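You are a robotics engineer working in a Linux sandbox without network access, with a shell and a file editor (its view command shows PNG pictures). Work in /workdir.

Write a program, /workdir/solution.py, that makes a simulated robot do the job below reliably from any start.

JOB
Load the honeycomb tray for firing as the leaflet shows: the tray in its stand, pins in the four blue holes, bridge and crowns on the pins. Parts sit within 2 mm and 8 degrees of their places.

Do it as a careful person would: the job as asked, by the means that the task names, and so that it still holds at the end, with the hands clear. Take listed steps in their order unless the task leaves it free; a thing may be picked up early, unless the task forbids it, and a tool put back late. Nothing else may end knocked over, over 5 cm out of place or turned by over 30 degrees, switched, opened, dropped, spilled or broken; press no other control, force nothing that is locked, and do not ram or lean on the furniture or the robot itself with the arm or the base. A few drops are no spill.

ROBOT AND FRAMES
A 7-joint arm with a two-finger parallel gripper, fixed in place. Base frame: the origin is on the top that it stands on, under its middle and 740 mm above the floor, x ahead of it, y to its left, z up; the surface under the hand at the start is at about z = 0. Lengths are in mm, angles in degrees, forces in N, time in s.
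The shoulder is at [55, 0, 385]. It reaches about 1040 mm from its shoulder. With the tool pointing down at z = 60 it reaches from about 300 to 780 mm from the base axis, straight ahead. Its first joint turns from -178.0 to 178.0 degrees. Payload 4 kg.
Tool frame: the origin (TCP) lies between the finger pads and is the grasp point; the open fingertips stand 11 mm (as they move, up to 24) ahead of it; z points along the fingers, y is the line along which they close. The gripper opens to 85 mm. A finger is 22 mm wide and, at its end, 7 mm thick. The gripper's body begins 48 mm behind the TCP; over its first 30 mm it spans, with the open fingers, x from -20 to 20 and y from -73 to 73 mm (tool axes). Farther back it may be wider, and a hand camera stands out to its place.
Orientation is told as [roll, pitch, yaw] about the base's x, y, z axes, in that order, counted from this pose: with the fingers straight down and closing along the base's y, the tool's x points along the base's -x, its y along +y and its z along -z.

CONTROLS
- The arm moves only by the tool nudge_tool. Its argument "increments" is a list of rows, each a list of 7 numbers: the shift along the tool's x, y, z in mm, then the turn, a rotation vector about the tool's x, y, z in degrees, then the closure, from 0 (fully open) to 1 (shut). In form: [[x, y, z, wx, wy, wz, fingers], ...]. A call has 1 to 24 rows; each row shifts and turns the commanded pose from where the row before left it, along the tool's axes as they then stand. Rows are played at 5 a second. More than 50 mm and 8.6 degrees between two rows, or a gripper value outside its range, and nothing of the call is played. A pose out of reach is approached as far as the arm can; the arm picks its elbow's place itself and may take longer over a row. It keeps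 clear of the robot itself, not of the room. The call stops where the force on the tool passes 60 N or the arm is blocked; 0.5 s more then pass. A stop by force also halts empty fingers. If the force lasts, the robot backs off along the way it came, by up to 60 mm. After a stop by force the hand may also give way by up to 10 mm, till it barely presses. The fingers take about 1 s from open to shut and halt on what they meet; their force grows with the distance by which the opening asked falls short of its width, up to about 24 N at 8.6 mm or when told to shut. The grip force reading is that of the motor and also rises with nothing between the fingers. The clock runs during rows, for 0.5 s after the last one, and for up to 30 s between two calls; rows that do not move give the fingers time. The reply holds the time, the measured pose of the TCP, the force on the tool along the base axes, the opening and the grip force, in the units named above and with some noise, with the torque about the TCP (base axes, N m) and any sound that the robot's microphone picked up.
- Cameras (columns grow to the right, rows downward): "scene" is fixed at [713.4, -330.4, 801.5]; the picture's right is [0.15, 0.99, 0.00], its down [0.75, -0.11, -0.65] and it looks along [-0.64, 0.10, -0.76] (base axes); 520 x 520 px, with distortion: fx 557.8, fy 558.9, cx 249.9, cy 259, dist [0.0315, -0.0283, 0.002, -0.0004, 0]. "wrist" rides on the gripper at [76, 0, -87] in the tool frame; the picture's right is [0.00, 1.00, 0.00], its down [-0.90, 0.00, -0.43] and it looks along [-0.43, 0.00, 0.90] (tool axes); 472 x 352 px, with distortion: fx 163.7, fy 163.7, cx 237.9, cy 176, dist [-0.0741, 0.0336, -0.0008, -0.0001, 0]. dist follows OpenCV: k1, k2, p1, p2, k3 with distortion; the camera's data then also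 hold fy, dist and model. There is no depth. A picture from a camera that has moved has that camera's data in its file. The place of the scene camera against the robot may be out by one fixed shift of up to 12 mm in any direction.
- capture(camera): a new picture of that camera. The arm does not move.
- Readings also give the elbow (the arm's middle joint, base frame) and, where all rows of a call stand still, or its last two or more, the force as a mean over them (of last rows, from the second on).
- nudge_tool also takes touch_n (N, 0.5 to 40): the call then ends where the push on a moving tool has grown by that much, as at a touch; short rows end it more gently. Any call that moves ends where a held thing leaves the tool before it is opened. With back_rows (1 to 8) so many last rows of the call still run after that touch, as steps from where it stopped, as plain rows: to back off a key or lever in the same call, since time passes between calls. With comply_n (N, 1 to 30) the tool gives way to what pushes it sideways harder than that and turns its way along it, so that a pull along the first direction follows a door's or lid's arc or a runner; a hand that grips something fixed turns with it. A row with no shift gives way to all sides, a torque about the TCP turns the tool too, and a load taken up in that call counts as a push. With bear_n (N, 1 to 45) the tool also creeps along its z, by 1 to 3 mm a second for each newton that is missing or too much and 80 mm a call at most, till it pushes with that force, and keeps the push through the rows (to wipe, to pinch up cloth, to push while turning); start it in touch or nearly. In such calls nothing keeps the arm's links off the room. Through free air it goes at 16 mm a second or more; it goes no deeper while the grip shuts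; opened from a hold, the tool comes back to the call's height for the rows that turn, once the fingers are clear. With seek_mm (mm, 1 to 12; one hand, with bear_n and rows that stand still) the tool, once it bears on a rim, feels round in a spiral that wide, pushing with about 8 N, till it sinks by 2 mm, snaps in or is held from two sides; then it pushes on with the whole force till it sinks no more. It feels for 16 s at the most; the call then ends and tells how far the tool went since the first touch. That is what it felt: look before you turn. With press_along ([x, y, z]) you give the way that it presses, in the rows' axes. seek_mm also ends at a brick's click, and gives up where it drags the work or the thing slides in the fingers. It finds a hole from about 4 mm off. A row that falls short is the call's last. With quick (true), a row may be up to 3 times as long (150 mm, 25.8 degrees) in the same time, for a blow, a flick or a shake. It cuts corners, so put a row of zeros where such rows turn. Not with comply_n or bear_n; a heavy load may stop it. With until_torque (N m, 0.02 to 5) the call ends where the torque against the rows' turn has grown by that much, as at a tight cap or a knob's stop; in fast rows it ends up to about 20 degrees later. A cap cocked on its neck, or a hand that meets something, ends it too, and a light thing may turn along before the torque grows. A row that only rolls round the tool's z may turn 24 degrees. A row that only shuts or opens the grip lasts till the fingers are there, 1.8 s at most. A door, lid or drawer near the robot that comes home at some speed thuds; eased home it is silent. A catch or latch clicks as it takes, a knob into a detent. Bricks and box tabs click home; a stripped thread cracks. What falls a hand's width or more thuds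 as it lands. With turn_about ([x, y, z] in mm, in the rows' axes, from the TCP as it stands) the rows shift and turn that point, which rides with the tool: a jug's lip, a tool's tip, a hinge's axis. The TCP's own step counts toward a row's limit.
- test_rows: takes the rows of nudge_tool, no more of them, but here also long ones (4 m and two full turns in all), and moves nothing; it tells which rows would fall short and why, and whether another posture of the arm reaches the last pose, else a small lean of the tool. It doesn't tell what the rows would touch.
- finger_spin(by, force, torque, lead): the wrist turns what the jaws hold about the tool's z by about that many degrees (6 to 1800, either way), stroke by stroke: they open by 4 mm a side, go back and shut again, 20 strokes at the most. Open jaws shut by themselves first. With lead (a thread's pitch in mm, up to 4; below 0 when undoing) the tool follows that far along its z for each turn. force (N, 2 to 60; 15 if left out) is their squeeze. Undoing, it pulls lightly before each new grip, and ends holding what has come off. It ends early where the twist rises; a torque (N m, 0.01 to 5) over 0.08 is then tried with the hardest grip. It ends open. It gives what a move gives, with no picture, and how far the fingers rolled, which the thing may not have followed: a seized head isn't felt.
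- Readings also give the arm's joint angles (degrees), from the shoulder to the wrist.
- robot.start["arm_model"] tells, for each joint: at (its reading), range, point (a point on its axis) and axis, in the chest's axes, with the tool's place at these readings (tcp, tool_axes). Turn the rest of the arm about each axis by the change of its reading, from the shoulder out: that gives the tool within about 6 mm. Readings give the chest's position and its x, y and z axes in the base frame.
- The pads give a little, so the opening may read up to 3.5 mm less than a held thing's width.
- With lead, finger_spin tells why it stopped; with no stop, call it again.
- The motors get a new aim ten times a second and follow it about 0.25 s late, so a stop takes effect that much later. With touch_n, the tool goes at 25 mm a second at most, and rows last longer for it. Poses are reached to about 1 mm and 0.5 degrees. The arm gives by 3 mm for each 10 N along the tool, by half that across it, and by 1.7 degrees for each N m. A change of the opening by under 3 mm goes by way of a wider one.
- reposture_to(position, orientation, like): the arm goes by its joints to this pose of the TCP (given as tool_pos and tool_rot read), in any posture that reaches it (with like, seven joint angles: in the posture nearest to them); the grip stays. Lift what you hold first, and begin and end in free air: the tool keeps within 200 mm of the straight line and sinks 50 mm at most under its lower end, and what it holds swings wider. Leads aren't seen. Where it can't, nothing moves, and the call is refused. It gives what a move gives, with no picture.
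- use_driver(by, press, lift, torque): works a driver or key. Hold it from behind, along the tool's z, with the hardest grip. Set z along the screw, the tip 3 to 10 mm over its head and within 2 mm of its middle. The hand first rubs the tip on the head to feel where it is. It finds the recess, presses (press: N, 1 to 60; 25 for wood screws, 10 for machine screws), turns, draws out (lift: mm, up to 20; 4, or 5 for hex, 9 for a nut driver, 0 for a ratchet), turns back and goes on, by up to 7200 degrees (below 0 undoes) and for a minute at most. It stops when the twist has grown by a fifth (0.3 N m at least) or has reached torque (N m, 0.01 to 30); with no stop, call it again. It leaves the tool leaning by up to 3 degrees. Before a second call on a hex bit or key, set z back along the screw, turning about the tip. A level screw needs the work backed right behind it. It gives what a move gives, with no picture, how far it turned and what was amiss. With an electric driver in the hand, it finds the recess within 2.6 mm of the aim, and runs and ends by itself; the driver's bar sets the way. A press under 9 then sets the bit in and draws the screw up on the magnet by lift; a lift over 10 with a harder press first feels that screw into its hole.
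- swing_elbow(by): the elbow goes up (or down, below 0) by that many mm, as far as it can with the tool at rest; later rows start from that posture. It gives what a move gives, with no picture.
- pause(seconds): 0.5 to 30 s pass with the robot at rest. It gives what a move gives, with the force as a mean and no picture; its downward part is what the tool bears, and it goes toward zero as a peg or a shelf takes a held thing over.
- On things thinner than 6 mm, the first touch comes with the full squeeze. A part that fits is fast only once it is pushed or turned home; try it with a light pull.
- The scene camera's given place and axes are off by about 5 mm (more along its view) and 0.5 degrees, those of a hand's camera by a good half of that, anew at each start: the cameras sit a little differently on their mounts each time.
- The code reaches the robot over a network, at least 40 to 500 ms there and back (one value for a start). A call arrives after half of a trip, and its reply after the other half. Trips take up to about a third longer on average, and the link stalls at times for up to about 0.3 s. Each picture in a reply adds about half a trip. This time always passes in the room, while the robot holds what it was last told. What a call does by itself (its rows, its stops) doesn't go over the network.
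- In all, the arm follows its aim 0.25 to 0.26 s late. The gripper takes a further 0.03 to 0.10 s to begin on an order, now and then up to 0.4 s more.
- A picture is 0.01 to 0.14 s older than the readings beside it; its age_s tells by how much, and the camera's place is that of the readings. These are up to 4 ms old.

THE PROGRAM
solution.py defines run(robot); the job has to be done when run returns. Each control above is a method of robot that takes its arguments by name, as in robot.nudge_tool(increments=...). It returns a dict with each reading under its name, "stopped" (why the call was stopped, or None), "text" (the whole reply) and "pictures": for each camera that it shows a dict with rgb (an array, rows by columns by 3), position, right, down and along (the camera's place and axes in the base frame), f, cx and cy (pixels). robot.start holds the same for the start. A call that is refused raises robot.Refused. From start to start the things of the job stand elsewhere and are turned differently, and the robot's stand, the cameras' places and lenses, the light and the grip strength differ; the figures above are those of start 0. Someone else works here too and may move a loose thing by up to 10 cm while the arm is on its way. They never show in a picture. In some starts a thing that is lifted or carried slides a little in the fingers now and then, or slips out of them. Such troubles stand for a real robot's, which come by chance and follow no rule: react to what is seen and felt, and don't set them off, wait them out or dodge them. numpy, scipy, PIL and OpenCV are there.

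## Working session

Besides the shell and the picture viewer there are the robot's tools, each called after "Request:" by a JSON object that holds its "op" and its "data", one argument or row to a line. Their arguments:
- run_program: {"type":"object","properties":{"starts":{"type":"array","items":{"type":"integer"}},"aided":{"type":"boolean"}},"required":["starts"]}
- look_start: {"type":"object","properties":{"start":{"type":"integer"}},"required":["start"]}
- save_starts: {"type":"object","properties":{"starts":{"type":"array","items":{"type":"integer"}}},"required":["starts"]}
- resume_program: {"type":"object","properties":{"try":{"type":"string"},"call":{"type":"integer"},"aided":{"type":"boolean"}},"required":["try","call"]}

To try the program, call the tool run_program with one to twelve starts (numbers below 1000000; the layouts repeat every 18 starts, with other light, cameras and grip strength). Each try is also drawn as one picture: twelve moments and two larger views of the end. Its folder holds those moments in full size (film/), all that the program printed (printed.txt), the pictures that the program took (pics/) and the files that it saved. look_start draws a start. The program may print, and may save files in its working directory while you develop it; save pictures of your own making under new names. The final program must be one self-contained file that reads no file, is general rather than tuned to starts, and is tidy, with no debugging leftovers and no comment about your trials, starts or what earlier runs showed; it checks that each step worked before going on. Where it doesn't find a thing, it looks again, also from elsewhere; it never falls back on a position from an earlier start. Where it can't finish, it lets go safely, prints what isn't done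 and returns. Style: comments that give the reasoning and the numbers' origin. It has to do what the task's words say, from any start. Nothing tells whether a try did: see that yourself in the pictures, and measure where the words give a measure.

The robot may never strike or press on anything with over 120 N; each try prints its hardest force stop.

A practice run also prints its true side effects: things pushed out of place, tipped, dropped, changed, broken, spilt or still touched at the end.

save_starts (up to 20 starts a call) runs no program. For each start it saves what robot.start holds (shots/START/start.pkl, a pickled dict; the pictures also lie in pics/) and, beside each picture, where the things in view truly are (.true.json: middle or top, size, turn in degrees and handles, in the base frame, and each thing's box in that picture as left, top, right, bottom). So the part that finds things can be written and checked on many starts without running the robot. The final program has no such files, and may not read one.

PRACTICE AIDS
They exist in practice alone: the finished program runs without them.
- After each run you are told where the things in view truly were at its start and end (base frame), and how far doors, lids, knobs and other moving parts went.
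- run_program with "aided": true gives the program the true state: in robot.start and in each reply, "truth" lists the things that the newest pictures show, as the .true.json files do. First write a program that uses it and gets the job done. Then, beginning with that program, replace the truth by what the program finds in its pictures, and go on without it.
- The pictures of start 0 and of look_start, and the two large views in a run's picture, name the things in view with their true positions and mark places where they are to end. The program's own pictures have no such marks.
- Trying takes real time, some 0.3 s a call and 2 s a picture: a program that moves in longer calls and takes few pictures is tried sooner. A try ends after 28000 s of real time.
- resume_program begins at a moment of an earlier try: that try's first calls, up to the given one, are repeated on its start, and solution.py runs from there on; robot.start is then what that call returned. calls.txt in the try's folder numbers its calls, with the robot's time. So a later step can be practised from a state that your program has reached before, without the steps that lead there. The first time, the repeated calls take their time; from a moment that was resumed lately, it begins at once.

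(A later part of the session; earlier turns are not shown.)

```bash
cd /workdir; ls; ls dev; cat dev/build.sh; wc -l dev/p*.py; cat dev/p1.py
```

```text
dev
dev_bak1
dev_bak2
dev_bak3
pics
runs
shots
solution.py
start0
base0.py
brief.sh
build.sh
collect.py
dbg.py
force.sh
lib.py
mont.py
n_find.py
p0.py
p1.py
p2.py
p3.py
plot.py
t_arm.py
t_bias.py
t_coarse.py
t_cr.py
t_fallen.py
t_find.py
t_j.py
t_new.py
t_new2.py
t_pin.py
t_pose.py
t_pose2.py
t_sight.py
t_small.py
t_state.py
t_steps.py
t_trace.py
t_way.py
v0.py
x_data.py
x_drop.py
x_force.py
x_gauge.py
x_touch.py
#!/bin/bash
# build.sh [final]
cd /workdir
if [ "$1" = final ]; then cat dev/p0.py dev/p1.py dev/p2.py dev/p3.py | grep -v '#DBG' > solution.py
else cat dev/p0.py dev/p1.py dev/p2.py dev/dbg.py dev/p3.py > solution.py; fi
python3 -m py_compile solution.py && wc -l solution.py; rm -rf __pycache__
    0 dev/p0.py
  222 dev/p1.py
  474 dev/p2.py
  704 dev/p3.py
   17 dev/plot.py
 1417 total
import collections
import contextlib
import itertools

import cv2
import numpy as np
from scipy.optimize import least_squares
from scipy.spatial.transform import Rotation

UP = np.array([0.0, 0.0, 1.0])
FINGERS_DOWN = np.diag([-1.0, 1.0, -1.0])      # the tool's axes at tool_rot = 0
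STILL = [0.0] * 6
FULL_OPENING = 85.0
WRIST_BACK = 309.0      # TCP to the wrist's centre, from the arm model
WRIST_RANGE = (268.0, 700.0)    # from the shoulder: 243 with the elbow at its stop, 730 stretched
FINGER_HALF, FINGER_THICK = 11.0, 7.0


class Trouble(Exception):
    """A step that cannot be finished."""


class Retry(Exception):
    """A try at a step that went wrong in a way that another try may mend."""


def turn(vector):
    return Rotation.from_rotvec(vector, degrees=True).as_matrix()


def turn_of(matrix):
    return Rotation.from_matrix(matrix).as_rotvec(degrees=True)


def heading(degrees):
    return np.array([np.cos(np.radians(degrees)), np.sin(np.radians(degrees)), 0.0])


def bearing(vector):
    return float(np.degrees(np.arctan2(vector[1], vector[0])))


def wrap(degrees, period=360.0):
    return (degrees + period / 2) % period - period / 2


def unit(vector):
    return vector / np.linalg.norm(vector)


def tilt_to(axis):
    """The shortest turn (a rotation vector) that takes the vertical to this axis."""
    normal = np.cross(UP, axis)
    size = np.linalg.norm(normal)
    return normal / max(size, 1e-9) * np.degrees(np.arctan2(size, axis[2]))


def tool_axes(yaw, lean=0.0):
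    """Fingers down at this yaw, leant about the closing line toward the camera's side."""
    return turn(UP * yaw) @ turn([0, -lean, 0]) @ FINGERS_DOWN


def split_axes(axes):
    """A tool orientation as (yaw, tilt): first the yaw, then the tilt about a level axis."""
    tilt = tilt_to(-axes[:, 2])
    return bearing(-(turn(-tilt) @ axes)[:, 0]), tilt


def tip_reach(opening):
    """How far the fingertips stand ahead of the TCP: they swing on 57 mm links, 11 mm when open."""
    return np.sqrt(57.15 ** 2 - (opening / 2 - 5.6) ** 2) - 33.0


def fingertip(opening, offset=0.0):
    """In the tool's frame, a point on the line midway between the fingertips' edges."""
    return np.array([offset, 0.0, tip_reach(opening)])


class Hand:
    """Moves the tool to poses given in the base frame."""

    def __init__(self, robot):
        self.robot = robot
        self.state = robot.start
        self.closure, self.holding = 0.0, False
        model = robot.start["arm_model"]
        first, second = np.array(model["point"][:2]) + robot.start["chest position"]
        self.shoulder = np.array([first[0], first[1], second[2]])

    @property
    def pos(self):
        return np.array(self.state["tool_pos"], float)

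    @property
    def axes(self):
        rot = Rotation.from_euler("xyz", self.state["tool_rot"], degrees=True)
        return rot.as_matrix() @ FINGERS_DOWN

    @property
    def width(self):
        return self.state["gripper_width"]

    def easy_yaw(self, pos):
        """The yaw at which the last joint is in the middle of its range: camera outward."""
        return bearing(pos - self.shoulder) + 180.0

    def twist(self, pos, axes):
        return wrap(split_axes(axes)[0] - self.easy_yaw(pos))

    def room(self, pos, axes):
        """How far the wrist is from where the arm is folded or stretched to its limit."""
        distance = np.linalg.norm(pos - WRIST_BACK * axes[:, 2] - self.shoulder)
        return min(distance - WRIST_RANGE[0], WRIST_RANGE[1] - distance)

    def is_empty(self):
        """Fingers with nothing between them reach the opening that they are asked for."""
        return self.width < FULL_OPENING * (1 - self.closure) + 1.5

    def play(self, rows, **options):
        """Plays rows of [shift, turn] with the present closure; False if the call was stopped."""
        rows = [[float(v) for v in row] + [self.closure] for row in rows]
        for first in range(0, len(rows), 24):
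            self.state = self.robot.nudge_tool(increments=rows[first:first + 24], **options)
            stopped = self.state["stopped"] or ""
            if "left the tool" in stopped or self.holding and self.is_empty():
                self.holding = False
                raise Retry("it slipped out of the fingers")
            if stopped:
                return False
        return True

    def rows_to(self, poses, step):
        """Rows through the poses. Yaw and tilt change separately, and the yaw goes the way
        round that the last joint allows."""
        rows, pos, axes = [], self.pos, self.axes
        for goal, goal_axes in poses:
            start, (yaw, tilt), tilt_end = pos, split_axes(axes), split_axes(goal_axes)[1]
            swing = (self.twist(goal, goal_axes) - self.twist(pos, axes)
                     + wrap(self.easy_yaw(goal) - self.easy_yaw(pos)))
            count = int(max(np.linalg.norm(goal - start) / step,
                            np.hypot(swing, np.linalg.norm(tilt_end - tilt)) / 7.5)) + 1
            for share in np.arange(1, count + 1) / count:
                new_pos = start + share * (goal - start)
                new_axes = turn(tilt + share * (tilt_end - tilt)) @ tool_axes(yaw + share * swing)
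                rows.append([*axes.T @ (new_pos - pos), *turn_of(axes.T @ new_axes)])
                pos, axes = new_pos, new_axes
        return rows

    def move(self, *poses, step=30.0):
        """Free travel; the last, still row lets the arm settle before it is read."""
        if not self.play(self.rows_to(poses, step) + [STILL]):
            raise Retry(f"the arm was stopped on its way ({self.state['stopped']})")
        goal, axes = poses[-1]
        if np.linalg.norm(goal - self.pos) > 25 or np.linalg.norm(turn_of(axes @ self.axes.T)) > 8:
            raise Retry("the arm fell short of its goal")
        # At the edge of its reach the arm lays its elbow over to one side, and would leave it there.
        if abs(self.state["joint angles"][2]) > 40 and self.room(self.pos, self.axes) > 0:
            say("   elbow", self.state["joint angles"], self.state["elbow"])  #DBG
            self.state = self.robot.swing_elbow(by=400)
            say("   elbow", self.state["joint angles"], self.state["elbow"])  #DBG

    def reposture(self, pos, axes, like):
        """Goes by the joints, to the posture nearest to these joint angles."""
        angles = Rotation.from_matrix(axes @ FINGERS_DOWN.T).as_euler("xyz", degrees=True)
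        self.state = self.robot.reposture_to(position=pos.tolist(), orientation=angles.tolist(), like=like)
        say("   reposture", self.state["joint angles"], self.state["elbow"], self.pos - pos)  #DBG

    def shift(self, vector, step, **options):
        """A short straight move in whole millimetres, the arm's own steps. Told to give way only
        at 30 N, the arm keeps its line to 0.3 mm instead of 1 mm."""
        vector = np.round(vector)
        count = int(np.linalg.norm(vector) / step) + 1
        return self.play([[*self.axes.T @ vector / count, 0, 0, 0]] * count, comply_n=30, **options)

    def lower(self, height, step=1.5):
        """Down to this height of the TCP; True if it touched something first. 4 N is well above
        the force reading's noise, and at 1.5 mm a row the late stop adds about 6 N."""
        return not self.shift(UP * (height - self.pos[2]), step, touch_n=4)

    def rise(self, height):
        if self.pos[2] < height - 1:
            self.shift(UP * (height - self.pos[2]), 12.0)

    def lift(self, height):
        """Rises with a new load. No part weighs 4 N: such a pull means that the fingers have
        caught something fixed as well."""
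        start = self.pos[2]
        if not self.shift(UP * 12, 4.0, touch_n=4):
            self.lower(start)
            raise Retry("it does not come free")
        self.rise(height)

    def settle(self, point, target, axes, within):
        """Brings a point that rides with the tool over the target. The arm moves in whole
        millimetres and half degrees; half degrees, on the lever from the TCP to the point,
        make up the fractions."""
        for _ in range(4):
            pos, now = self.pos, self.axes
            askew = turn_of(axes @ now.T)
            if np.linalg.norm((target - pos - now @ point)[:2]) < within and abs(askew).max() < 0.9:
                return
            options = []
            for extra in itertools.product((-0.5, 0, 0.5), (-0.5, 0, 0.5), (0,)):
                rotation = np.round(2 * askew) / 2 + extra
                rest = (target - pos - turn(rotation) @ now @ point) * [1, 1, 0]
                cost = np.linalg.norm(rest - np.round(rest)) + 0.2 * np.linalg.norm(rotation - askew)
                options.append((cost, [*now.T @ np.round(rest), *now.T @ rotation]))
            row = min(options)[1]
            if not np.any(row):
                return
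            self.play([row, STILL], comply_n=30)

    def open(self, opening):
        self.closure, self.holding = float(np.clip(1 - opening / FULL_OPENING, 0, 1)), False
        self.play([STILL])

    def take(self, width, squeeze, slack=1.2):
        """Closes on a thing of this width, asking for so many millimetres less."""
        self.open(width - squeeze)
        if self.is_empty() or abs(self.width - width) > slack:
            raise Retry(f"the fingers closed to {self.width} mm instead of {width} mm")
        self.holding = True
```

```bash
cd /workdir; cat dev/p3.py | head -520
```

```text
# ---------------------------------------------------------------- the job

# Spheres (x, y, z, radius) round the open fingers, the gripper, the camera and the wrist.
HULL = np.array([[0, 42, 0, 20], [0, -42, 0, 20], [0, 48, -58, 30], [0, -48, -58, 30],
                 [0, 0, -110, 50], [78, 0, -97, 34], [0, 0, -200, 60], [0, 0, -300, 70]], float)
LEAFLET_LEAN, LEAFLET_TOP = 27.0, 275.0
CARRY = 95.0            # height of the TCP between places: a held pin clears the loaded tray by 6 mm
CLOSE = 185.0           # height of the camera for close pictures, which puts the TCP just above CARRY
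STRIPS = (0, -105, 105, -210)   # along the board, the middles of the strips that one close picture covers
FLAT = 70.0             # the lean at which the gripper's 75 mm body still clears the board by 10 mm
TRIES = 8


class Job:
    def __init__(self, robot):
        self.robot, self.hand = robot, Hand(robot)
        self.nominal = self.tool.inverse().times(camera_of(robot.start["pictures"]["wrist"]))
        self.mount, self.groups = self.nominal, []      # the camera's calibration, and what gave it
        self.leaflet = self.board = self.tray = self.seat = None
        self.holders = {PIN: [], CROWN: [], BRIDGE: []}  # where the small parts were found
        self.handled = []                               # where the fingers have gone for them
        self.before = {}                                # by strip, a picture with no fallen part in it
        self.seated, self.missing = False, list(LOADS)

    @property
    def tool(self):
        return Frame(self.hand.pos, self.hand.axes)

    # ------------------------------------------------------------ moving and looking

    def margin(self, pos, axes):
        """The least of the hand's distances, in mm or degrees, from the leaflet and from the
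        arm's limits. The last joint turns about 150 degrees either way with ease."""
        margins = [self.hand.room(pos, axes), 150 - abs(self.hand.twist(pos, axes))]
        if self.leaflet:
            _, y, z = self.leaflet.inner(Frame(pos, axes).outer(HULL[:, :3])).T
            lean = np.radians(LEAFLET_LEAN)
            gaps = np.maximum(z * np.sin(lean) - y * np.cos(lean), z - LEAFLET_TOP)
            margins.append((gaps - HULL[:, 3]).min())
        return min(margins)

    def gap(self, points, floor):
        """The least level distance from the points to anything that stands above this height."""
        things = [(self.hand.shoulder, 110.0), (self.seat.pos - UP * TRAY_THICK, STAND_RADIUS)]
        things += [(pin.pos, 7.0) for pin in self.holders[PIN]]
        things += [(tooth.pos - UP * TOOTH_HIGH / 2, kind.length / 2)
                   for kind in (CROWN, BRIDGE) for tooth in self.holders[kind]]
        if self.seated:
            things += [(point, 11.0) for point in self.tray.outer(grid(28.5, 19.0)).reshape(-1, 3)]
            things += [(self.tray.outer(BLUE_HOLES[hole] + UP * PIN_STANDS), kind.width / 2)
                       for kind, holes in LOADS if (kind, holes) not in self.missing for hole in holes]
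        return min(np.linalg.norm((points - top)[..., :2], axis=-1).min() - radius
                   for top, radius in things if top[2] > floor + 2)

    def is_clear(self, poses):
        """Whether the way through the poses is no tighter than its two ends."""
        frame = self.tool
        needed = min(0, self.margin(*poses[-1]), self.margin(frame.pos, frame.axes)) - 5
        for row in self.hand.rows_to(poses, 30.0):
            frame = frame.moved(row[:3], row[3:])
            if self.margin(frame.pos, frame.axes) < needed:
                return False
        return True

    def travel(self, pos, axes):
        """To this pose, but no lower than CARRY: straight if that is clear, else by way of the
        board's middle, where the hand has room to turn if it is upright."""
        self.hand.rise(CARRY)
        pos = np.array([*pos[:2], max(pos[2], CARRY)])
        way = [(pos, axes)]
        if self.board and not self.is_clear(way):
            hub = np.array([*self.board.pos[:2], max(pos[2], self.hand.pos[2], 130)])
            way = [(hub, tool_axes(split_axes(end)[0])) for end in (self.hand.axes, axes)] + way
        self.hand.move(*way)

    def view(self, camera="wrist"):
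        picture = self.robot.capture(camera=camera)["pictures"][camera]
        if camera == "scene":
            return View(picture)
        LOG.append((sys._getframe(2 if sys._getframe(1).f_code.co_name == "look" else 1).f_code.co_name, picture, dict(self.hand.state, call=len(CALLS), truth=CALLS[-1][2].get("truth")), self.mount.pos, self.mount.axes))  #DBG
        return View(picture, self.tool.times(self.mount), self.tool)

    def look(self, over, height, yaw, lean=0.0):
        """A picture with the camera over this place, the hand as near this yaw and lean as is clear."""
        def pose(change, more):
            axes = tool_axes(yaw + change, lean + more)
            return np.array([*over[:2], height + 1.5 * more]) - axes @ self.mount.pos, axes

        choices = itertools.product(range(-180, 180, 15), (0, 10, 20))
        pos, axes = pose(*max(choices, key=lambda c: 100 * min(self.margin(*pose(*c)), 5) - abs(c[0]) - 5 * c[1]))
        self.travel(pos, axes)
        if pos[2] < CARRY - 5:
            self.hand.move((pos, axes))
        return self.view()

    def easy(self, frame):
        """Of the two ways along the frame's x, the one that suits the last joint."""
        yaw = self.hand.easy_yaw(frame.pos)
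        return yaw + wrap(frame.yaw - yaw, 180.0)

    # ------------------------------------------------------------ finding things

    def far_views(self):
        """The fixed camera's picture, then pictures from above the leaflet's height, round the robot."""
        hand = self.hand
        hand.move((hand.pos + UP * max(0, LEAFLET_TOP + 45 - hand.pos[2]), hand.axes))
        yield self.view("scene")
        start = bearing(hand.pos - hand.shoulder)
        for change in (0, 35, 70, 35, 0, -35, -70):
            yield self.look(hand.shoulder + 500 * heading(start + change), 420, start + change + 180)

    def find_board(self):
        """Roughly from afar, then with the leaflet from above. The whole board scores 0.55 to 0.8."""
        for view in self.far_views():
            camera = view.camera
            aim = camera.pos - camera.axes[:, 2] * camera.pos[2] / camera.axes[2, 2]
            rough, score = find_board(view, aim, 450.0, range(0, 180, 3), 5.0)
            say("board", rough.pos, rough.yaw, score)  #DBG
            if score < 0.45 or np.linalg.norm(rough.pos) > 700:
                continue
            yaw = self.easy(rough)
            view = self.look(rough.pos - 100 * heading(yaw), 410, yaw)
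            # The arm may have hidden one end of the board, so allow for half its length.
            board, score = find_board(view, rough.pos, (420.0, 130.0), yaw + np.arange(-5, 5.1, 0.5), 2.0)
            say("board", board.pos, board.yaw, score)  #DBG
            if score > 0.45:
                self.board, self.leaflet = board, find_leaflet(view, board)
                for along in (0, -200):
                    self.leaflet = self.leaflet or find_leaflet(
                        self.look(board.outer([along, 0, 0]), 410, yaw), board)
                say("leaflet", self.leaflet and (board.inner(self.leaflet.pos), self.leaflet.yaw))  #DBG
                return
        raise Trouble("the firing board was not found")

    def sight(self, view, around, half):
        """Looks for the tray in a close picture. Each sighting also improves the camera's
        calibration; one that disagrees with the last ones means that the tray has moved."""
        sighting = sight_tray(view, Frame.level(around), half)
        if sighting is None:
            say("   no sighting")  #DBG
            return False
        agrees = bool(self.groups) and np.linalg.norm(sighting.tray.pos - self.groups[-1][-1].tray.pos) < 14
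        if agrees:
            groups = self.groups[:-1] + [self.groups[-1] + [sighting]]
            mount, tray, agrees = calibrate(self.nominal, groups)
        if not agrees:
            groups = [group for group in self.groups if len(group) > 1] + [[sighting]]
            mount, tray, _ = calibrate(self.nominal, groups)
        self.groups, self.mount, self.tray = groups, mount, tray
        say("   mount", [len(g) for g in groups], self.mount.pos, turn_of(self.nominal.axes.T @ self.mount.axes), "tray",  #DBG
            self.tray.pos, self.tray.yaw, tilt_to(self.tray.axes[:, 2]))  #DBG
        return True

    def study_tray(self, around):
        """Sights the tray from above and from three sides: turning the hand shows where the
        camera sits beside the tool's axis, leaning it shows where along it."""
        easy = self.hand.easy_yaw(around)
        if not self.sight(self.look(around - 40 * heading(easy), CLOSE + 20, easy), around, 110.0):
            return False
        for change, lean, back in ((100, 0, 0), (-100, 0, 0), (0, 25, 110)):
            over = self.tray.pos - back * heading(easy + change)
            self.sight(self.look(over, CLOSE - lean, easy + change, lean), self.tray.pos, 70.0)
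        return len(self.groups[-1]) >= 3

    def find_tray(self):
        """Where it was last, else anywhere in reach before the leaflet, which has trays drawn on
        it. From afar the tray scores 0.55 to 0.85, other things about 0.3."""
        def allowed(points):
            inside = np.linalg.norm(points, axis=-1) < 760
            return inside & (self.leaflet.inner(points)[..., 1] < 0) if self.leaflet else inside

        if self.tray and self.study_tray(self.tray.pos):
            return
        for x, y in ((-100, 0), (-200, -120), (50, -120), (-200, 80)):
            over = self.board.outer([x, y, 0])
            for camera in ("wrist", "scene"):
                view = self.look(over, 410, self.board.yaw) if camera == "wrist" else self.view(camera)
                around, likeness = spot_tray(view, self.board.outer([-60, 0, 0]), 340.0, allowed)
                say("tray?", camera, around, likeness)  #DBG
                if likeness > 0.4 and self.study_tray(around):
                    return
        raise Trouble("the tray was not found")

    def find_seat(self):
        """Where the tray's top belongs: the mean of two sights of the stand's pocket, which is
        looked for in the board's middle first and then along it."""
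        for along in (0, -60, 60, -120, 120):
            guess, found = Frame.level([*self.board.outer([along, 0, 0])[:2], POCKET_MID], self.board.yaw), []
            for change in (0, 90, -60):
                pocket = fit_pocket(self.look(guess.pos, CLOSE, self.board.yaw + change), guess)
                say("   pocket", pocket and (pocket.pos, pocket.yaw, np.array(pocket.info)))  #DBG
                if pocket is None and not found and change:
                    break
                for other in found if pocket else []:
                    if np.linalg.norm(pocket.pos - other.pos) < 2 and abs(wrap(pocket.yaw - other.yaw)) < 2:
                        middle = (pocket.pos + other.pos)[:2] / 2
                        return Frame.level([*middle, POCKET_FLOOR + TRAY_THICK],
                                           other.yaw + wrap(pocket.yaw - other.yaw) / 2)
                if pocket:
                    guess, found = pocket, found + [pocket]
        raise Trouble("the stand's pocket was not found")

    def find_holders(self):
        """Scans the board, on both sides of the stand, for the small parts in their holders, and
        scans it again from other places if any is lacking."""
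        for along in (110, -105, -165, 80, 130, -75, -135):
            over = self.board.outer([along, 0, 0])
            view = self.look(over, CLOSE, self.board.yaw)
            teeth, tops = (Frame.level([*over[:2], z], self.board.yaw) for z in (TOOTH_RIM + TOOTH_HIGH / 2, PIN_TOP))
            found = [(kind, part) for kind in (BRIDGE, CROWN) for part in find_on_board(view, teeth, (70, 65), kind)]
            found += [(PIN, Frame.level(top)) for top in find_pin_tops(view, tops, (50, 65))]
            for kind, part in found:
                taken = [other.pos for parts in self.holders.values() for other in parts]
                if (all(np.linalg.norm((part.pos - other)[:2]) > 15 for other in taken)
                        and np.linalg.norm((part.pos - self.seat.pos)[:2]) > STAND_RADIUS + 10
                        and np.all(abs(self.board.inner(part.pos)[:2]) < np.subtract(BOARD_HALF, 8))):
                    self.holders[kind].append(part)
            if all(len(parts) >= sum(k is kind for k, _ in LOADS) for kind, parts in self.holders.items()):
                break
        say("holders", *[(k.name, [BF.inner(p.pos) for p in parts]) for k, parts in self.holders.items()])  #DBG

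    # ------------------------------------------------------------ the tray

    def tray_grasp(self):
        """The tool's pose in the tray's frame: of four sides and a few leans, the one that keeps
        farthest from limits, pins and the stand, both where the tray lies and at its seat."""
        fingers = np.array([[x, y, 0] for x in (-FINGER_HALF, 0, FINGER_HALF) for y in (-41, -33, 33, 41)])

        def grasp(quarter, lean):
            # The fingers' lowest corner stays 3 mm above the tray's underside.
            axes, depth = tool_axes(quarter, lean), TRAY_THICK - 3 - FINGER_HALF * abs(np.sin(np.radians(lean)))
            return Frame(-UP * depth - axes @ fingertip(2 * TRAY_HALF), axes)

        def worth(choice):
            here, there = (frame.times(grasp(*choice)) for frame in (self.tray, self.seat))
            least = min(self.margin(here.pos, here.axes), self.margin(there.pos, there.axes),
                        self.gap(here.outer(fingers), self.tray.pos[2] - TRAY_THICK))
            return min(least, 10) - 0.3 * abs(choice[1]) - abs(self.hand.twist(there.pos, there.axes)) / 100

        choice = max(itertools.product((0, 90, 180, 270), (0, 8, -8, 16, -16)), key=worth)
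        say("grasp", choice, worth(choice))  #DBG
        return grasp(*choice)

    def carry_tray(self, goal):
        """To the goal, by the shortest way that does not lead over pins or porcelain."""
        fragile = np.array([part.pos[:2] for parts in self.holders.values() for part in parts]).reshape(-1, 2)
        start = self.hand.pos

        def cost(via):
            total = 0.0
            for a, b in ((start, via), (via, goal.pos)):
                gaps = np.linalg.norm(np.linspace(a, b, 20)[:, None, :2] - fragile, axis=2).min(1, initial=48)
                total += np.linalg.norm(b - a) * (1 + (48 - gaps).mean() / 4)
            return total

        vias = [np.array([*p[:2], goal.pos[2]]) for p in self.board.outer(grid((260, 160), 20)).reshape(-1, 3)]
        tilt = split_axes(goal.axes)[1]
        twist = (self.hand.twist(start, self.hand.axes) + self.hand.twist(goal.pos, goal.axes)) / 2
< truncated lines 261-262 >
...@ tool_axes(self.hand.easy_yaw(via) + twist)), (goal.pos, goal.axes)]
            if self.is_clear(way):
                return self.hand.move(*way, step=20.0)
        self.travel(goal.pos, goal.axes)

    def is_in_pocket(self):
        """Only in the pocket does the tray lie level at this height, and its cut corners let it in
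        only one way round. On the pocket's wall it would be 5 mm higher, or tilted by 5 degrees."""
        off, tilt = self.tray.pos[2] - POCKET_FLOOR - TRAY_THICK, np.linalg.norm(tilt_to(self.tray.axes[:, 2]))
        say("seated?", self.seat and self.seat.inner(self.tray.pos), tilt)  #DBG
        return abs(off) < 2 and tilt < 2.5

    def move_tray(self):
        """Takes the tray, which has just been sighted, and lowers it into the pocket."""
        hand, grasp = self.hand, self.tray_grasp()
        goal = self.tray.times(grasp)
        hand.open(2 * TRAY_HALF + 12)
        self.travel(goal.pos, goal.axes)
        # Someone may have moved it meanwhile: look from over it, and again with the fingers round it.
        if not self.sight(self.view(), self.tray.pos, 70.0) or len(self.groups[-1]) == 1:
            raise Retry("the tray is no longer where it was")
        goal = self.tray.times(grasp)
        hand.settle(np.zeros(3), goal.pos, goal.axes, 1.0)
        if hand.lower(goal.pos[2] + 14, 4.0) or hand.lower(goal.pos[2]) and hand.pos[2] > goal.pos[2] + 3:
            raise Retry("the fingers met something on their way round the tray")
        between = sight_tray(self.view(), self.tray, 45.0)
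        if not between or np.linalg.norm(between.tray.pos - self.tray.pos) > 4:
            raise Retry("the tray is not between the fingers")
        hand.take(2 * TRAY_HALF, 16)
        in_hand = self.tool.inverse().times(between.tray)
        say("tray gripped", hand.width, hand.state["finger_force"], hand.pos - goal.pos, hand.state["contact_force"])  #DBG

        # Carried with its underside 12 mm above the pins; it may slide, so it is measured on arrival.
        goal = self.seat.moved(UP * (PIN_TOP + 12 - POCKET_FLOOR)).times(in_hand.inverse())
        try:
            hand.lift(goal.pos[2])
            self.carry_tray(goal)
        finally:
            self.tray = self.tool.times(in_hand)        # if it slips out, the search begins here
        held = sight_tray(self.view(), self.tray, 45.0)
        if held:
            say("in hand", in_hand.pos, self.tool.inverse().times(held.tray).pos)  #DBG
            in_hand = self.tool.inverse().times(held.tray)
        goal, underside = self.seat.times(in_hand.inverse()), in_hand.outer(-UP * TRAY_THICK)
        hand.settle(underside, self.seat.pos, goal.axes, 1.0)
        hand.lower(goal.pos[2] + 8, 4.0)
        # The pocket is 5 mm deep with 0.7 mm of play. The fingertips meet its wall with the tray
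        # 3 mm in, and it sinks the rest when they open.
        for miss in ((0, 0), (0.7, 0), (-0.7, 0), (0, 0.7), (0, -0.7)):
            hand.rise(goal.pos[2] + 8)
            hand.settle(underside, self.seat.outer([*miss, 0]), goal.axes, 0.4)
            hand.lower(goal.pos[2] - 4)
            say("tray down", self.tool.times(in_hand).pos - self.seat.pos, hand.state["contact_force"])  #DBG
            if hand.pos[2] < goal.pos[2] + 3.6:
                break
        hand.open(2 * TRAY_HALF + 12)
        self.tray = self.tool.times(in_hand)

    def load_tray(self):
        self.find_tray()
        if not self.is_in_pocket():
            # A tray that lies on the stand hides the pocket; then the last sight of it has to do.
            if not self.seat or np.linalg.norm((self.tray.pos - self.seat.pos)[:2]) > 2 * TRAY_HALF + 10:
                self.seat = self.find_seat()
            if not any(self.holders.values()):
                self.find_holders()
            self.move_tray()
            self.find_tray()
            if not self.is_in_pocket():
                raise Retry("the tray does not sit in the pocket")
        self.tray = self.seat = Frame.level(self.tray.pos, self.tray.yaw)
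        self.before = {along: self.look_at_strip(along) for along in STRIPS}
        self.seated = True

    # ------------------------------------------------------------ handling small parts

    def reach(self, tip, aim, axes, early):
        """Brings this point of the fingertips down to the aim, or until they touch no more than
        'early' above it."""
        hand, goal = self.hand, aim - axes @ tip
        self.travel(goal, axes)
        if hand.lower(goal[2] + 26, 5.0):
            raise Retry("the hand met something above the part")
        hand.settle(tip, aim, axes, 0.7)
        if hand.lower(goal[2], 2.0):
            say("   floor at", BF.inner(self.tool.outer(tip)), hand.state["contact_force"])  #DBG
            if hand.pos[2] > goal[2] + early:
                raise Retry("the fingers met something on their way to the part")
            hand.shift(UP, 1.0)

    def pick(self, point, aim, axes, width, squeeze, offset=0.0, slack=1.2, early=2.5):
        """Grips with the fingertips, at this offset from their middle, at the aim, and lifts. Gives
        the part's point in the tool's frame, where the fingers have centred it between them."""
        hand = self.hand
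        hand.open(width + 8)
        self.reach(fingertip(width, offset), aim, axes, early)
        hand.take(width, squeeze, slack)
        in_hand = self.tool.inner(point)
        say("gripped", hand.width, hand.state["finger_force"], in_hand, hand.state["contact_force"], [(t["yaw"], t["tilt"]) for t in hand.state.get("truth") or [] if np.linalg.norm((point - t["centre"])[:2]) < 3])  #DBG
        hand.lift(CARRY)
        return in_hand * [1, 0, 1]

    def put(self, in_hand, target, axes, depth):
        """Lowers the held point through the target, where it enters, by about 'depth', and lets go.
        Stopped at the entry, it has missed by a hair or has slid down in the fingers. The first
        touch often nudges the loose pin or tray into line; if not, feeling round finds the way."""
        hand = self.hand
        goal = target - axes @ in_hand
        self.travel(goal, axes)
        hand.settle(in_hand, target, axes, 0.8)
        if hand.lower(goal[2] + 3, 3.0):
            hand.rise(hand.pos[2] + 3)
        hand.settle(in_hand, target, axes, 0.45)
        say("over", self.tool.outer(in_hand) - target)  #DBG
        for _ in range(2):
            hand.lower(goal[2] - depth - 3)
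            say("down", self.tool.outer(in_hand) - target, hand.state["contact_force"], hand.width)  #DBG
            if hand.pos[2] < goal[2] - depth + 2:
                break
        else:
            hand.play([STILL] * 3, bear_n=4, seek_mm=2.5, press_along=[float(v) for v in hand.axes.T @ -UP])
            say("seek", self.tool.outer(in_hand) - target, hand.state["contact_force"])  #DBG
        hand.open(hand.width + 7)

    def lay(self, in_hand, point, axes):
        """Sets the held part down on the board, with its point over this one."""
        hand = self.hand
        goal = point - axes @ in_hand
        self.travel(goal, axes)
        if not hand.lower(goal[2] + 12, 5.0):
            hand.lower(goal[2] - 12)
        say("   laid", self.tool.outer(in_hand) - point, hand.state["contact_force"])  #DBG
        hand.shift(UP, 1.0)
        hand.open(hand.width + 8)

    def let_go(self):
        """Sets down whatever the fingers hold, opens them and rises clear."""
        hand = self.hand
        if hand.holding:
            with contextlib.suppress(Retry):
                hand.lower(0.0, 3.0)
        hand.open(hand.width + 8)
        hand.rise(CARRY)

    # ------------------------------------------------------------ parts that have fallen

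    def look_at_strip(self, along):
        """Always with the same opening, so that the fingers' shadows stay the same."""
        self.hand.rise(CARRY)
        self.hand.open(20.0)
        return self.look(self.seat.pos + along * heading(self.board.yaw), CLOSE + 10, self.board.yaw)

    def floor_at(self, point):
        """The height to which the fingers may go down round a part at this place. Near the board's
        edge that is the table's; touch then finds the board."""
        posts = [tooth.pos for tooth in self.holders[CROWN] + self.holders[BRIDGE]]
        if abs(self.tray.inner(point)[:2]).max() < POCKET_HALF + 2:
            return self.tray.pos[2]
        if np.linalg.norm((point - self.seat.pos)[:2]) < STAND_RADIUS:
            return POCKET_FLOOR
        if any(np.linalg.norm((point - post)[:2]) < 5 for post in posts):
            return TOOTH_RIM - 1.5
        return BOARD_TOP if np.all(abs(self.board.inner(point)[:2]) < np.subtract(BOARD_HALF, 6)) else 0.0

    def find_fallen(self):
        """The greatest novelty on the board and the table round it, or None. A fallen part amounts
        to about 20 or more, noise to 10 or less. Each earlier try at the same place halves its claim."""
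        found = []
        for along, before in self.before.items():
            view = self.look_at_strip(along)
            eye = view.camera.pos
            plane = Frame.level([*(self.seat.pos + along * heading(self.board.yaw))[:2], BOARD_TOP + 4], self.board.yaw)
            for amount, part in find_new(before, view, plane, (76.0, 230.0)):
                # Along its line of sight, it lies on the first thing that the line meets.
                for floor in (self.tray.pos[2], POCKET_FLOOR, BOARD_TOP, 0.0):
                    pos = eye + (part.pos - eye) * (eye[2] - floor - 4) / (eye[2] - plane.pos[2])
                    if self.floor_at(pos) >= floor:
                        break
                if amount > 6: say("   new", along, amount, BF.inner(pos), part.yaw)  #DBG
                if amount > 8 and abs(plane.inner(pos)[0]) < 58 and not (self.leaflet and self.leaflet.inner(pos)[1] > -5):
                    found.append((amount / 2 ** self.tries_at(pos), Frame(pos, part.axes)))
        return max(found, key=lambda pair: pair[0], default=(0, None))[1]

    def tries_at(self, point):
        return sum(np.linalg.norm((point - other)[:2]) < 4 for other in self.handled)

    def clear_spot(self):
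        """The place on the board with the most room for a hand that lies nearly flat, its fingers
        along the frame's x. Lying flat, the hand turns only half as far before the last joint stops."""
        def room(spot):
            poses = [(spot.outer([-30, 0, height]), tool_axes(spot.yaw + 180, lean))
                     for height in (15, CARRY) for lean in (0, -50, -FLAT)]
            under = spot.outer([[back, 0, 0] for back in range(-240, 1, 30)])
            return min(self.gap(under, BOARD_TOP), 90 - abs(self.hand.twist(*poses[0])),
                       *(self.margin(*pose) for pose in poses))

        points = self.board.outer(grid(np.subtract(BOARD_HALF, 25), 25.0)).reshape(-1, 3)
        return max((Frame.level(point, self.board.yaw + 180 + yaw) for point in points for yaw in range(-90, 91, 15)),
                   key=room)

    def sweep(self, part, kind):
        """With shut fingers, pushes a part 25 mm from a place too tight for a grasp: along the lane
        that has room for the fingers and leads it farthest into the open."""
        hand, floor, push = self.hand, self.floor_at(part.pos), 25.0
        body = part.outer(np.outer(np.linspace(-0.5, 0.5, 7), [kind.length - kind.width, 0, 0]))

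        def plan(way, turned, side):
            lane = Frame.level([*part.pos[:2], floor + 1], self.board.yaw + way).moved([0, side, 0])
            deep, wide = (FINGER_THICK, FINGER_HALF) if turned % 180 else (FINGER_HALF, FINGER_THICK)
            x, y, _ = lane.inner(body).T
            start = lane.moved([x[abs(y) < wide + kind.width / 2].min() - kind.width / 2 - 2 - deep, 0, 0])
            axes = tool_axes(lane.yaw + turned)
            room = min(self.gap(start.outer(grid((deep + push / 2, wide), 1.0) + [push / 2, 0, 0]), floor),
                       self.margin(start.pos + UP * 24, axes), 2)
            gain = min(self.gap(body + push * heading(lane.yaw), floor), 20)
            return room + 0.1 * gain - 0.05 * abs(side), start, axes

        worth, start, axes = max((plan(*choice) for choice in itertools.product(
            range(0, 360, 30), (0, 90, 180, 270), range(-8, 9, 2))), key=lambda option: option[0])
        say("sweep", BF.inner(start.pos), start.yaw - 135, split_axes(axes)[0] - 135, worth)  #DBG
        hand.open(0.0)
        self.reach(fingertip(0.0), start.pos, axes, 3.0)
        hand.shift(push * heading(start.yaw), 2.0, touch_n=4)

    def bring(self, part, kind, spot, swing):
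        """Takes a part from where it lies, by the grasp with the most room round the fingers, and
        lays it on the spot, turned by 'swing'."""
        floor = self.floor_at(part.pos)
        point = np.array([*part.pos[:2], floor])

        def span(angle):
            return kind.width if angle % 180 == 0 and kind is not CROWN else kind.length

        def room(angle, offset, lean):
            axes, side = tool_axes(part.yaw + angle, lean), span(angle) / 2 + 4
            fingers = np.array([[x - offset, y, 0] for x in np.linspace(-FINGER_HALF, FINGER_HALF, 5)
                                for y in (-side - FINGER_THICK, -side, side, side + FINGER_THICK)])
            return min(self.gap(point + fingers @ axes.T, floor), self.margin(point + UP * 24, axes),
                       self.margin(spot.pos + UP * 24, turn(UP * swing) @ axes), 4)

        # A leaning hand, needed close to the robot, reaches the floor with one corner only.
        holds = [(0, 0), (-4, 0), (4, 0), (-8, 0), (8, 0), (8, 8), (8, 16), (8, 24)]
        grasps = [(angle, *hold) for angle in range(0, 360, 30 if kind is CROWN else 90) for hold in holds]
        angle, offset, lean = max(grasps, key=lambda g: room(*g) - 0.1 * abs(g[1]) - 0.05 * g[2] - 0.1 * span(g[0]))
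        say("bring", BF.inner(point), angle, offset, lean, room(angle, offset, lean), "swing", swing)  #DBG
        # Where a grasp has no room or has failed, sweeping and grasping are tried in turn.
        tight = (room(angle, offset, lean) < 0) != self.tries_at(point) % 2 and floor != TOOTH_RIM - 1.5
        self.handled.append(point)
        if tight and np.linalg.norm((point - spot.pos)[:2]) > 25:
            self.sweep(part, kind)
            raise Retry(f"the fingers had no room round a fallen {kind.name}")
        axes, width = tool_axes(part.yaw + angle, lean), span(angle)
        in_hand = self.pick(point, point - UP * 1.5, axes, width, width, offset, slack=width - 2, early=18.0)
        self.lay(in_hand, spot.pos, turn(UP * swing) @ axes)

    def pick_flat(self, end, way, back, width):
        """Grips a part that lies on the board with its lower end at this point, pointing this way.
        The hand comes from behind, nearly flat, and only a corner of the fingers reaches the
        board, 'back' from that end. Raising the hand then stands the part up. The wrist passes
```

```bash
cd /workdir; sed -n 255,266p dev/p3.py; echo ......; sed -n 516,704p dev/p3.py
```

```text
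                total += np.linalg.norm(b - a) * (1 + (48 - gaps).mean() / 4)
            return total

        vias = [np.array([*p[:2], goal.pos[2]]) for p in self.board.outer(grid((260, 160), 20)).reshape(-1, 3)]
        tilt = split_axes(goal.axes)[1]
        twist = (self.hand.twist(start, self.hand.axes) + self.hand.twist(goal.pos, goal.axes)) / 2
        for via in sorted(vias + [(start + goal.pos) / 2], key=cost)[:40]:
            way = [(via, turn(tilt) @ tool_axes(self.hand.easy_yaw(via) + twist)), (goal.pos, goal.axes)]
            if self.is_clear(way):
                return self.hand.move(*way, step=20.0)
        self.travel(goal.pos, goal.axes)

......

    def pick_flat(self, end, way, back, width):
        """Grips a part that lies on the board with its lower end at this point, pointing this way.
        The hand comes from behind, nearly flat, and only a corner of the fingers reaches the
        board, 'back' from that end. Raising the hand then stands the part up. The wrist passes
        through its straight position on the way, and could come out flipped unless it goes by the joints."""
        hand = self.hand
        corner = np.array([*(end - back * heading(way))[:2], BOARD_TOP - 2])
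        above = corner + UP * (CARRY + 30)
        self.travel(above, tool_axes(way + 180))
        upright = hand.state["joint angles"]
        hand.reposture(above, tool_axes(way + 180, -FLAT), upright)
        try:
            return self.pick(end, corner, tool_axes(way + 180, -FLAT), width, 9, -FINGER_HALF, slack=2.0, early=4.5)
        except Retry:
            self.let_go()
            raise
        finally:
            hand.rise(above[2])
            hand.reposture(above, tool_axes(way + 180), upright)

    def square(self, crown):
        """A crown's outline gives its yaw only to 20 degrees, but closing on its narrow sides turns
        it to within 7 of square. Gives its frame then, x along the row that it is to stand in."""
        rim, axes = np.array([*crown.pos[:2], BOARD_TOP]), tool_axes(self.easy(crown))
        self.lay(self.pick(rim, rim - UP * 1.5, axes, CROWN.width, 8, slack=0.7, early=3.5), rim, axes)
        return crown.moved(rotation=UP * 90)

    def recover(self, kind, part):
        """Brings a fallen part to the clear spot and turns it there until it can be loaded: a tooth
        upright, a pin with its foot pointing along the spot's x. Gives its frame."""
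        spot = self.clear_spot()
        say("spot", BF.inner(spot.pos), spot.yaw, self.hand.twist(spot.pos, tool_axes(spot.yaw + 180)))  #DBG
        if np.linalg.norm((part.pos - spot.pos)[:2]) > 12:
            self.bring(part, kind, spot, 0.0)
        # A tooth on its cusps takes two quarter turns, each perhaps after a swing; allow twice that.
        for _ in range(9):
            view = self.look(spot.pos, CLOSE - 45, spot.yaw + 180)
            parts = find_on_board(view, spot.moved(UP * min(kind.width, TOOTH_HIGH) / 2), 36.0, kind)
            if not parts:
                raise Retry(f"the {kind.name} is not on the spot where it was laid")
            part = min(parts, key=lambda part: np.linalg.norm(part.pos - spot.pos))
            way = pin_way(view, part) if kind is PIN else tooth_way(view, part, kind, spot.yaw)
            say("on spot", spot.inner(part.pos), part.yaw, way, [(t["yaw"], t["tilt"]) for t in CALLS[-1][2].get("truth") or [] if np.linalg.norm(part.pos - t["centre"]) < 6])  #DBG
            if way is None:
                return self.square(part) if kind is CROWN else part
            swing = wrap(spot.yaw - way)
            if abs(swing) > 15 or np.linalg.norm(part.pos - spot.pos) > 12:
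                self.bring(part, kind, spot, swing)
            elif kind is PIN:
                return Frame.level(part.pos, way)
            else:
                # At a lean of 15 degrees the fingers' other corner is only 2 mm below the rim.
                width = kind.length if kind is BRIDGE else TOOTH_HIGH
                in_hand = self.pick_flat(part.pos + TOOTH_HIGH / 2 * heading(way), way, 4.0, width)
                self.lay(in_hand, spot.pos, tool_axes(way + 180, 15))
        raise Retry(f"the {kind.name} could not be stood up")

    # ------------------------------------------------------------ pins and teeth

    def inspect(self):
        """Looks at the tray from above and notes what it still lacks. Unless the picture shows one
        more step done, a second one from another side may add to it."""
        filled, expected = np.zeros(len(BLUE_HOLES)), len(self.missing) - 1
        view = first = self.look_at_strip(0)
        sighting = Sighting(view, self.tray)
        if not sighting.good:
            self.seated = False
            raise Retry("the tray is no longer where it was")
        self.tray = Frame.level([*sighting.tray.pos[:2], self.tray.pos[2]], sighting.tray.yaw)
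        for again in (True, False):
            filled = np.maximum(filled, [2 if has_tooth(view, self.tray, hole) else has_pin(view, self.tray, hole)
                                         for hole in BLUE_HOLES])
            missing = [(kind, holes) for kind, holes in LOADS if filled[holes].min() < (1 if kind is PIN else 2)]
            if len(missing) <= expected or not filled.any():
                break
            if again:
                view = self.look(self.tray.pos, CLOSE + 10, self.board.yaw - 60)
        say("inspect", filled, self.seat.inner(self.tray.pos), wrap(self.tray.yaw - self.seat.yaw), sighting.miss)  #DBG
        if len(missing) <= expected:
            self.before[0] = first
        self.missing = missing

    def fetch(self, kind):
        """The next part of this kind, seen anew from straight above, and whether it is in its holder.
        Parts are taken in the holders' order, so one that is neither there nor loaded has fallen.
        A tooth that has been handled may have turned on its post, and counts as fallen too."""
        holders = self.holders[kind]
        number = sum(k is kind for k, _ in LOADS) - sum(k is kind for k, _ in self.missing)
        teeth = []
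        if number < len(holders):
            holder = holders[number]
            view, plane = self.look(holder.pos, CLOSE, self.board.yaw), Frame.level(holder.pos)
            if kind is PIN:
                seen = [Frame.level(top) for top in find_pin_tops(view, plane, 12.0)]
            else:
                seen = teeth = find_on_board(view, plane, 26.0, kind)
            for part in seen:
                say(kind.name, BF.inner(part.pos), part.pos - holder.pos, wrap(part.yaw - holder.yaw, 180))  #DBG
                if np.linalg.norm(part.pos - holder.pos) < 2.5 and (kind is PIN or not self.tries_at(part.pos)):
                    self.handled.append(part.pos)
                    return part if kind is BRIDGE else Frame.level(part.pos, self.board.yaw), True
        fallen = teeth[0] if teeth else self.find_fallen()
        if fallen:
            return self.recover(kind, fallen), False
        del holders[number:number + 1]
        self.find_holders()
        raise Retry(f"a {kind.name} was not found")

    def load_pin(self, hole):
        pin, in_holder = self.fetch(PIN)
        target, yaw = self.tray.outer(hole), self.easy(self.tray)
        if in_holder:
            # Fingertips 2 mm above the shoulder: on the pin's straight part, clear of socket and tray.
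            axes = tool_axes(yaw)
            foot = self.pick(pin.pos - UP * PIN.length, pin.pos - UP * (PIN_STANDS - 2), axes, PIN.width, 9)
            return self.put(foot, target, axes, PIN_FOOT)
        # The outline's middle lies 0.7 mm toward the thicker end. Held 12 mm from the foot, the pin
        # is 4.5 mm in its hole when the fingers' other corner meets the tray, and sinks the rest.
        foot = self.pick_flat(pin.outer([PIN.length / 2 + 0.7, 0, 0]), pin.yaw, 12.0, PIN.width)
        fingers = np.array([[x, y, 0] for x in range(-6, 25, 5) for y in (-13, -6, 6, 13)])
        choices = [tool_axes(yaw + change, 90 - FLAT) for change in (0, 45, -45, 90, -90)]
        axes = max(choices, key=lambda axes: min(self.margin(target + UP * 35, axes), 4,
                                                 self.gap(target + fingers @ axes.T, target[2])))
        self.put(foot, target, axes, 4.5)

    def load_tooth(self, kind, holes):
        """Across the row a tooth is wider than its post, so it is gripped that way; a crown on its
        flats, for on its points it can swivel. Only the lower half of a tooth has upright walls:
        the fingertips go 3 mm below them, or down to the board."""
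        tooth, in_holder = self.fetch(kind)
        rim = np.array([*tooth.pos[:2], TOOTH_RIM if in_holder else BOARD_TOP])
        skew = CROWN_FLATS if kind is CROWN else 0.0
        yaw = self.easy(tooth) - skew
        # Close to the robot the arm cannot fold enough for an upright hand, so it leans as little as needed.
        lean = next((lean for lean in range(0, 20, 2) if self.margin(rim + UP * 20, tool_axes(yaw, lean)) > -5), 20)
        in_hand = self.pick(rim, rim - UP * 3, tool_axes(yaw, lean), CROWN.length, 6, early=2.5 if in_holder else 5.0)
        target = self.tray.outer(holes.mean(0) + UP * PIN_STANDS)
        self.put(in_hand, target, tool_axes(self.easy(self.tray) - skew, lean), TOOTH_SINKS)

    # ------------------------------------------------------------ the whole

    def step(self):
        """Does the first thing that is still to do; True if the tray is seen to be complete."""
        if not self.board:
            self.find_board()
        if not self.seated:
            self.load_tray()
        self.inspect()
        if not self.missing:
            return True
        kind, holes = self.missing[0]
        if kind is PIN:
            self.load_pin(BLUE_HOLES[holes[0]])
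        else:
            self.load_tooth(kind, BLUE_HOLES[holes])
        return False

    def run(self):
        """Steps on until all is done, or until so many steps in a row have brought no progress."""
        fewest, tries, reason = len(LOADS) + 1, 0, "a part does not stay in its place"
        while tries < TRIES:
            try:
                if self.step():
                    return
            except Retry as error:
                say("RETRY", error, self.hand.pos, BF.inner(self.hand.pos))  #DBG
                print("retry:", error)  #DBG
                reason = error
                self.let_go()
            left = len(self.missing) + (not self.seated)
            tries, fewest = (0, left) if left < fewest else (tries + 1, fewest)
        raise Trouble(reason)


def run(robot):
    robot = Spy(robot)  #DBG
    job = Job(robot)
    try:
        job.run()
    except (Trouble, robot.Refused) as error:
        left = ([] if job.seated else ["tray"]) + [kind.name for kind, _ in job.missing]
        print(f"Stopped: {error}. Not in place: {', '.join(left)}.")
    except Exception as e:  #DBG
        import traceback; say(traceback.format_exc()); print("EXC", repr(e))  #DBG
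    with contextlib.suppress(Retry, robot.Refused):
        job.let_go()
        job.hand.rise(2 * CARRY)
    pickle.dump(LOG, open("log.pkl", "wb")); pickle.dump(CALLS, open("calls.pkl", "wb"))  #DBG
```

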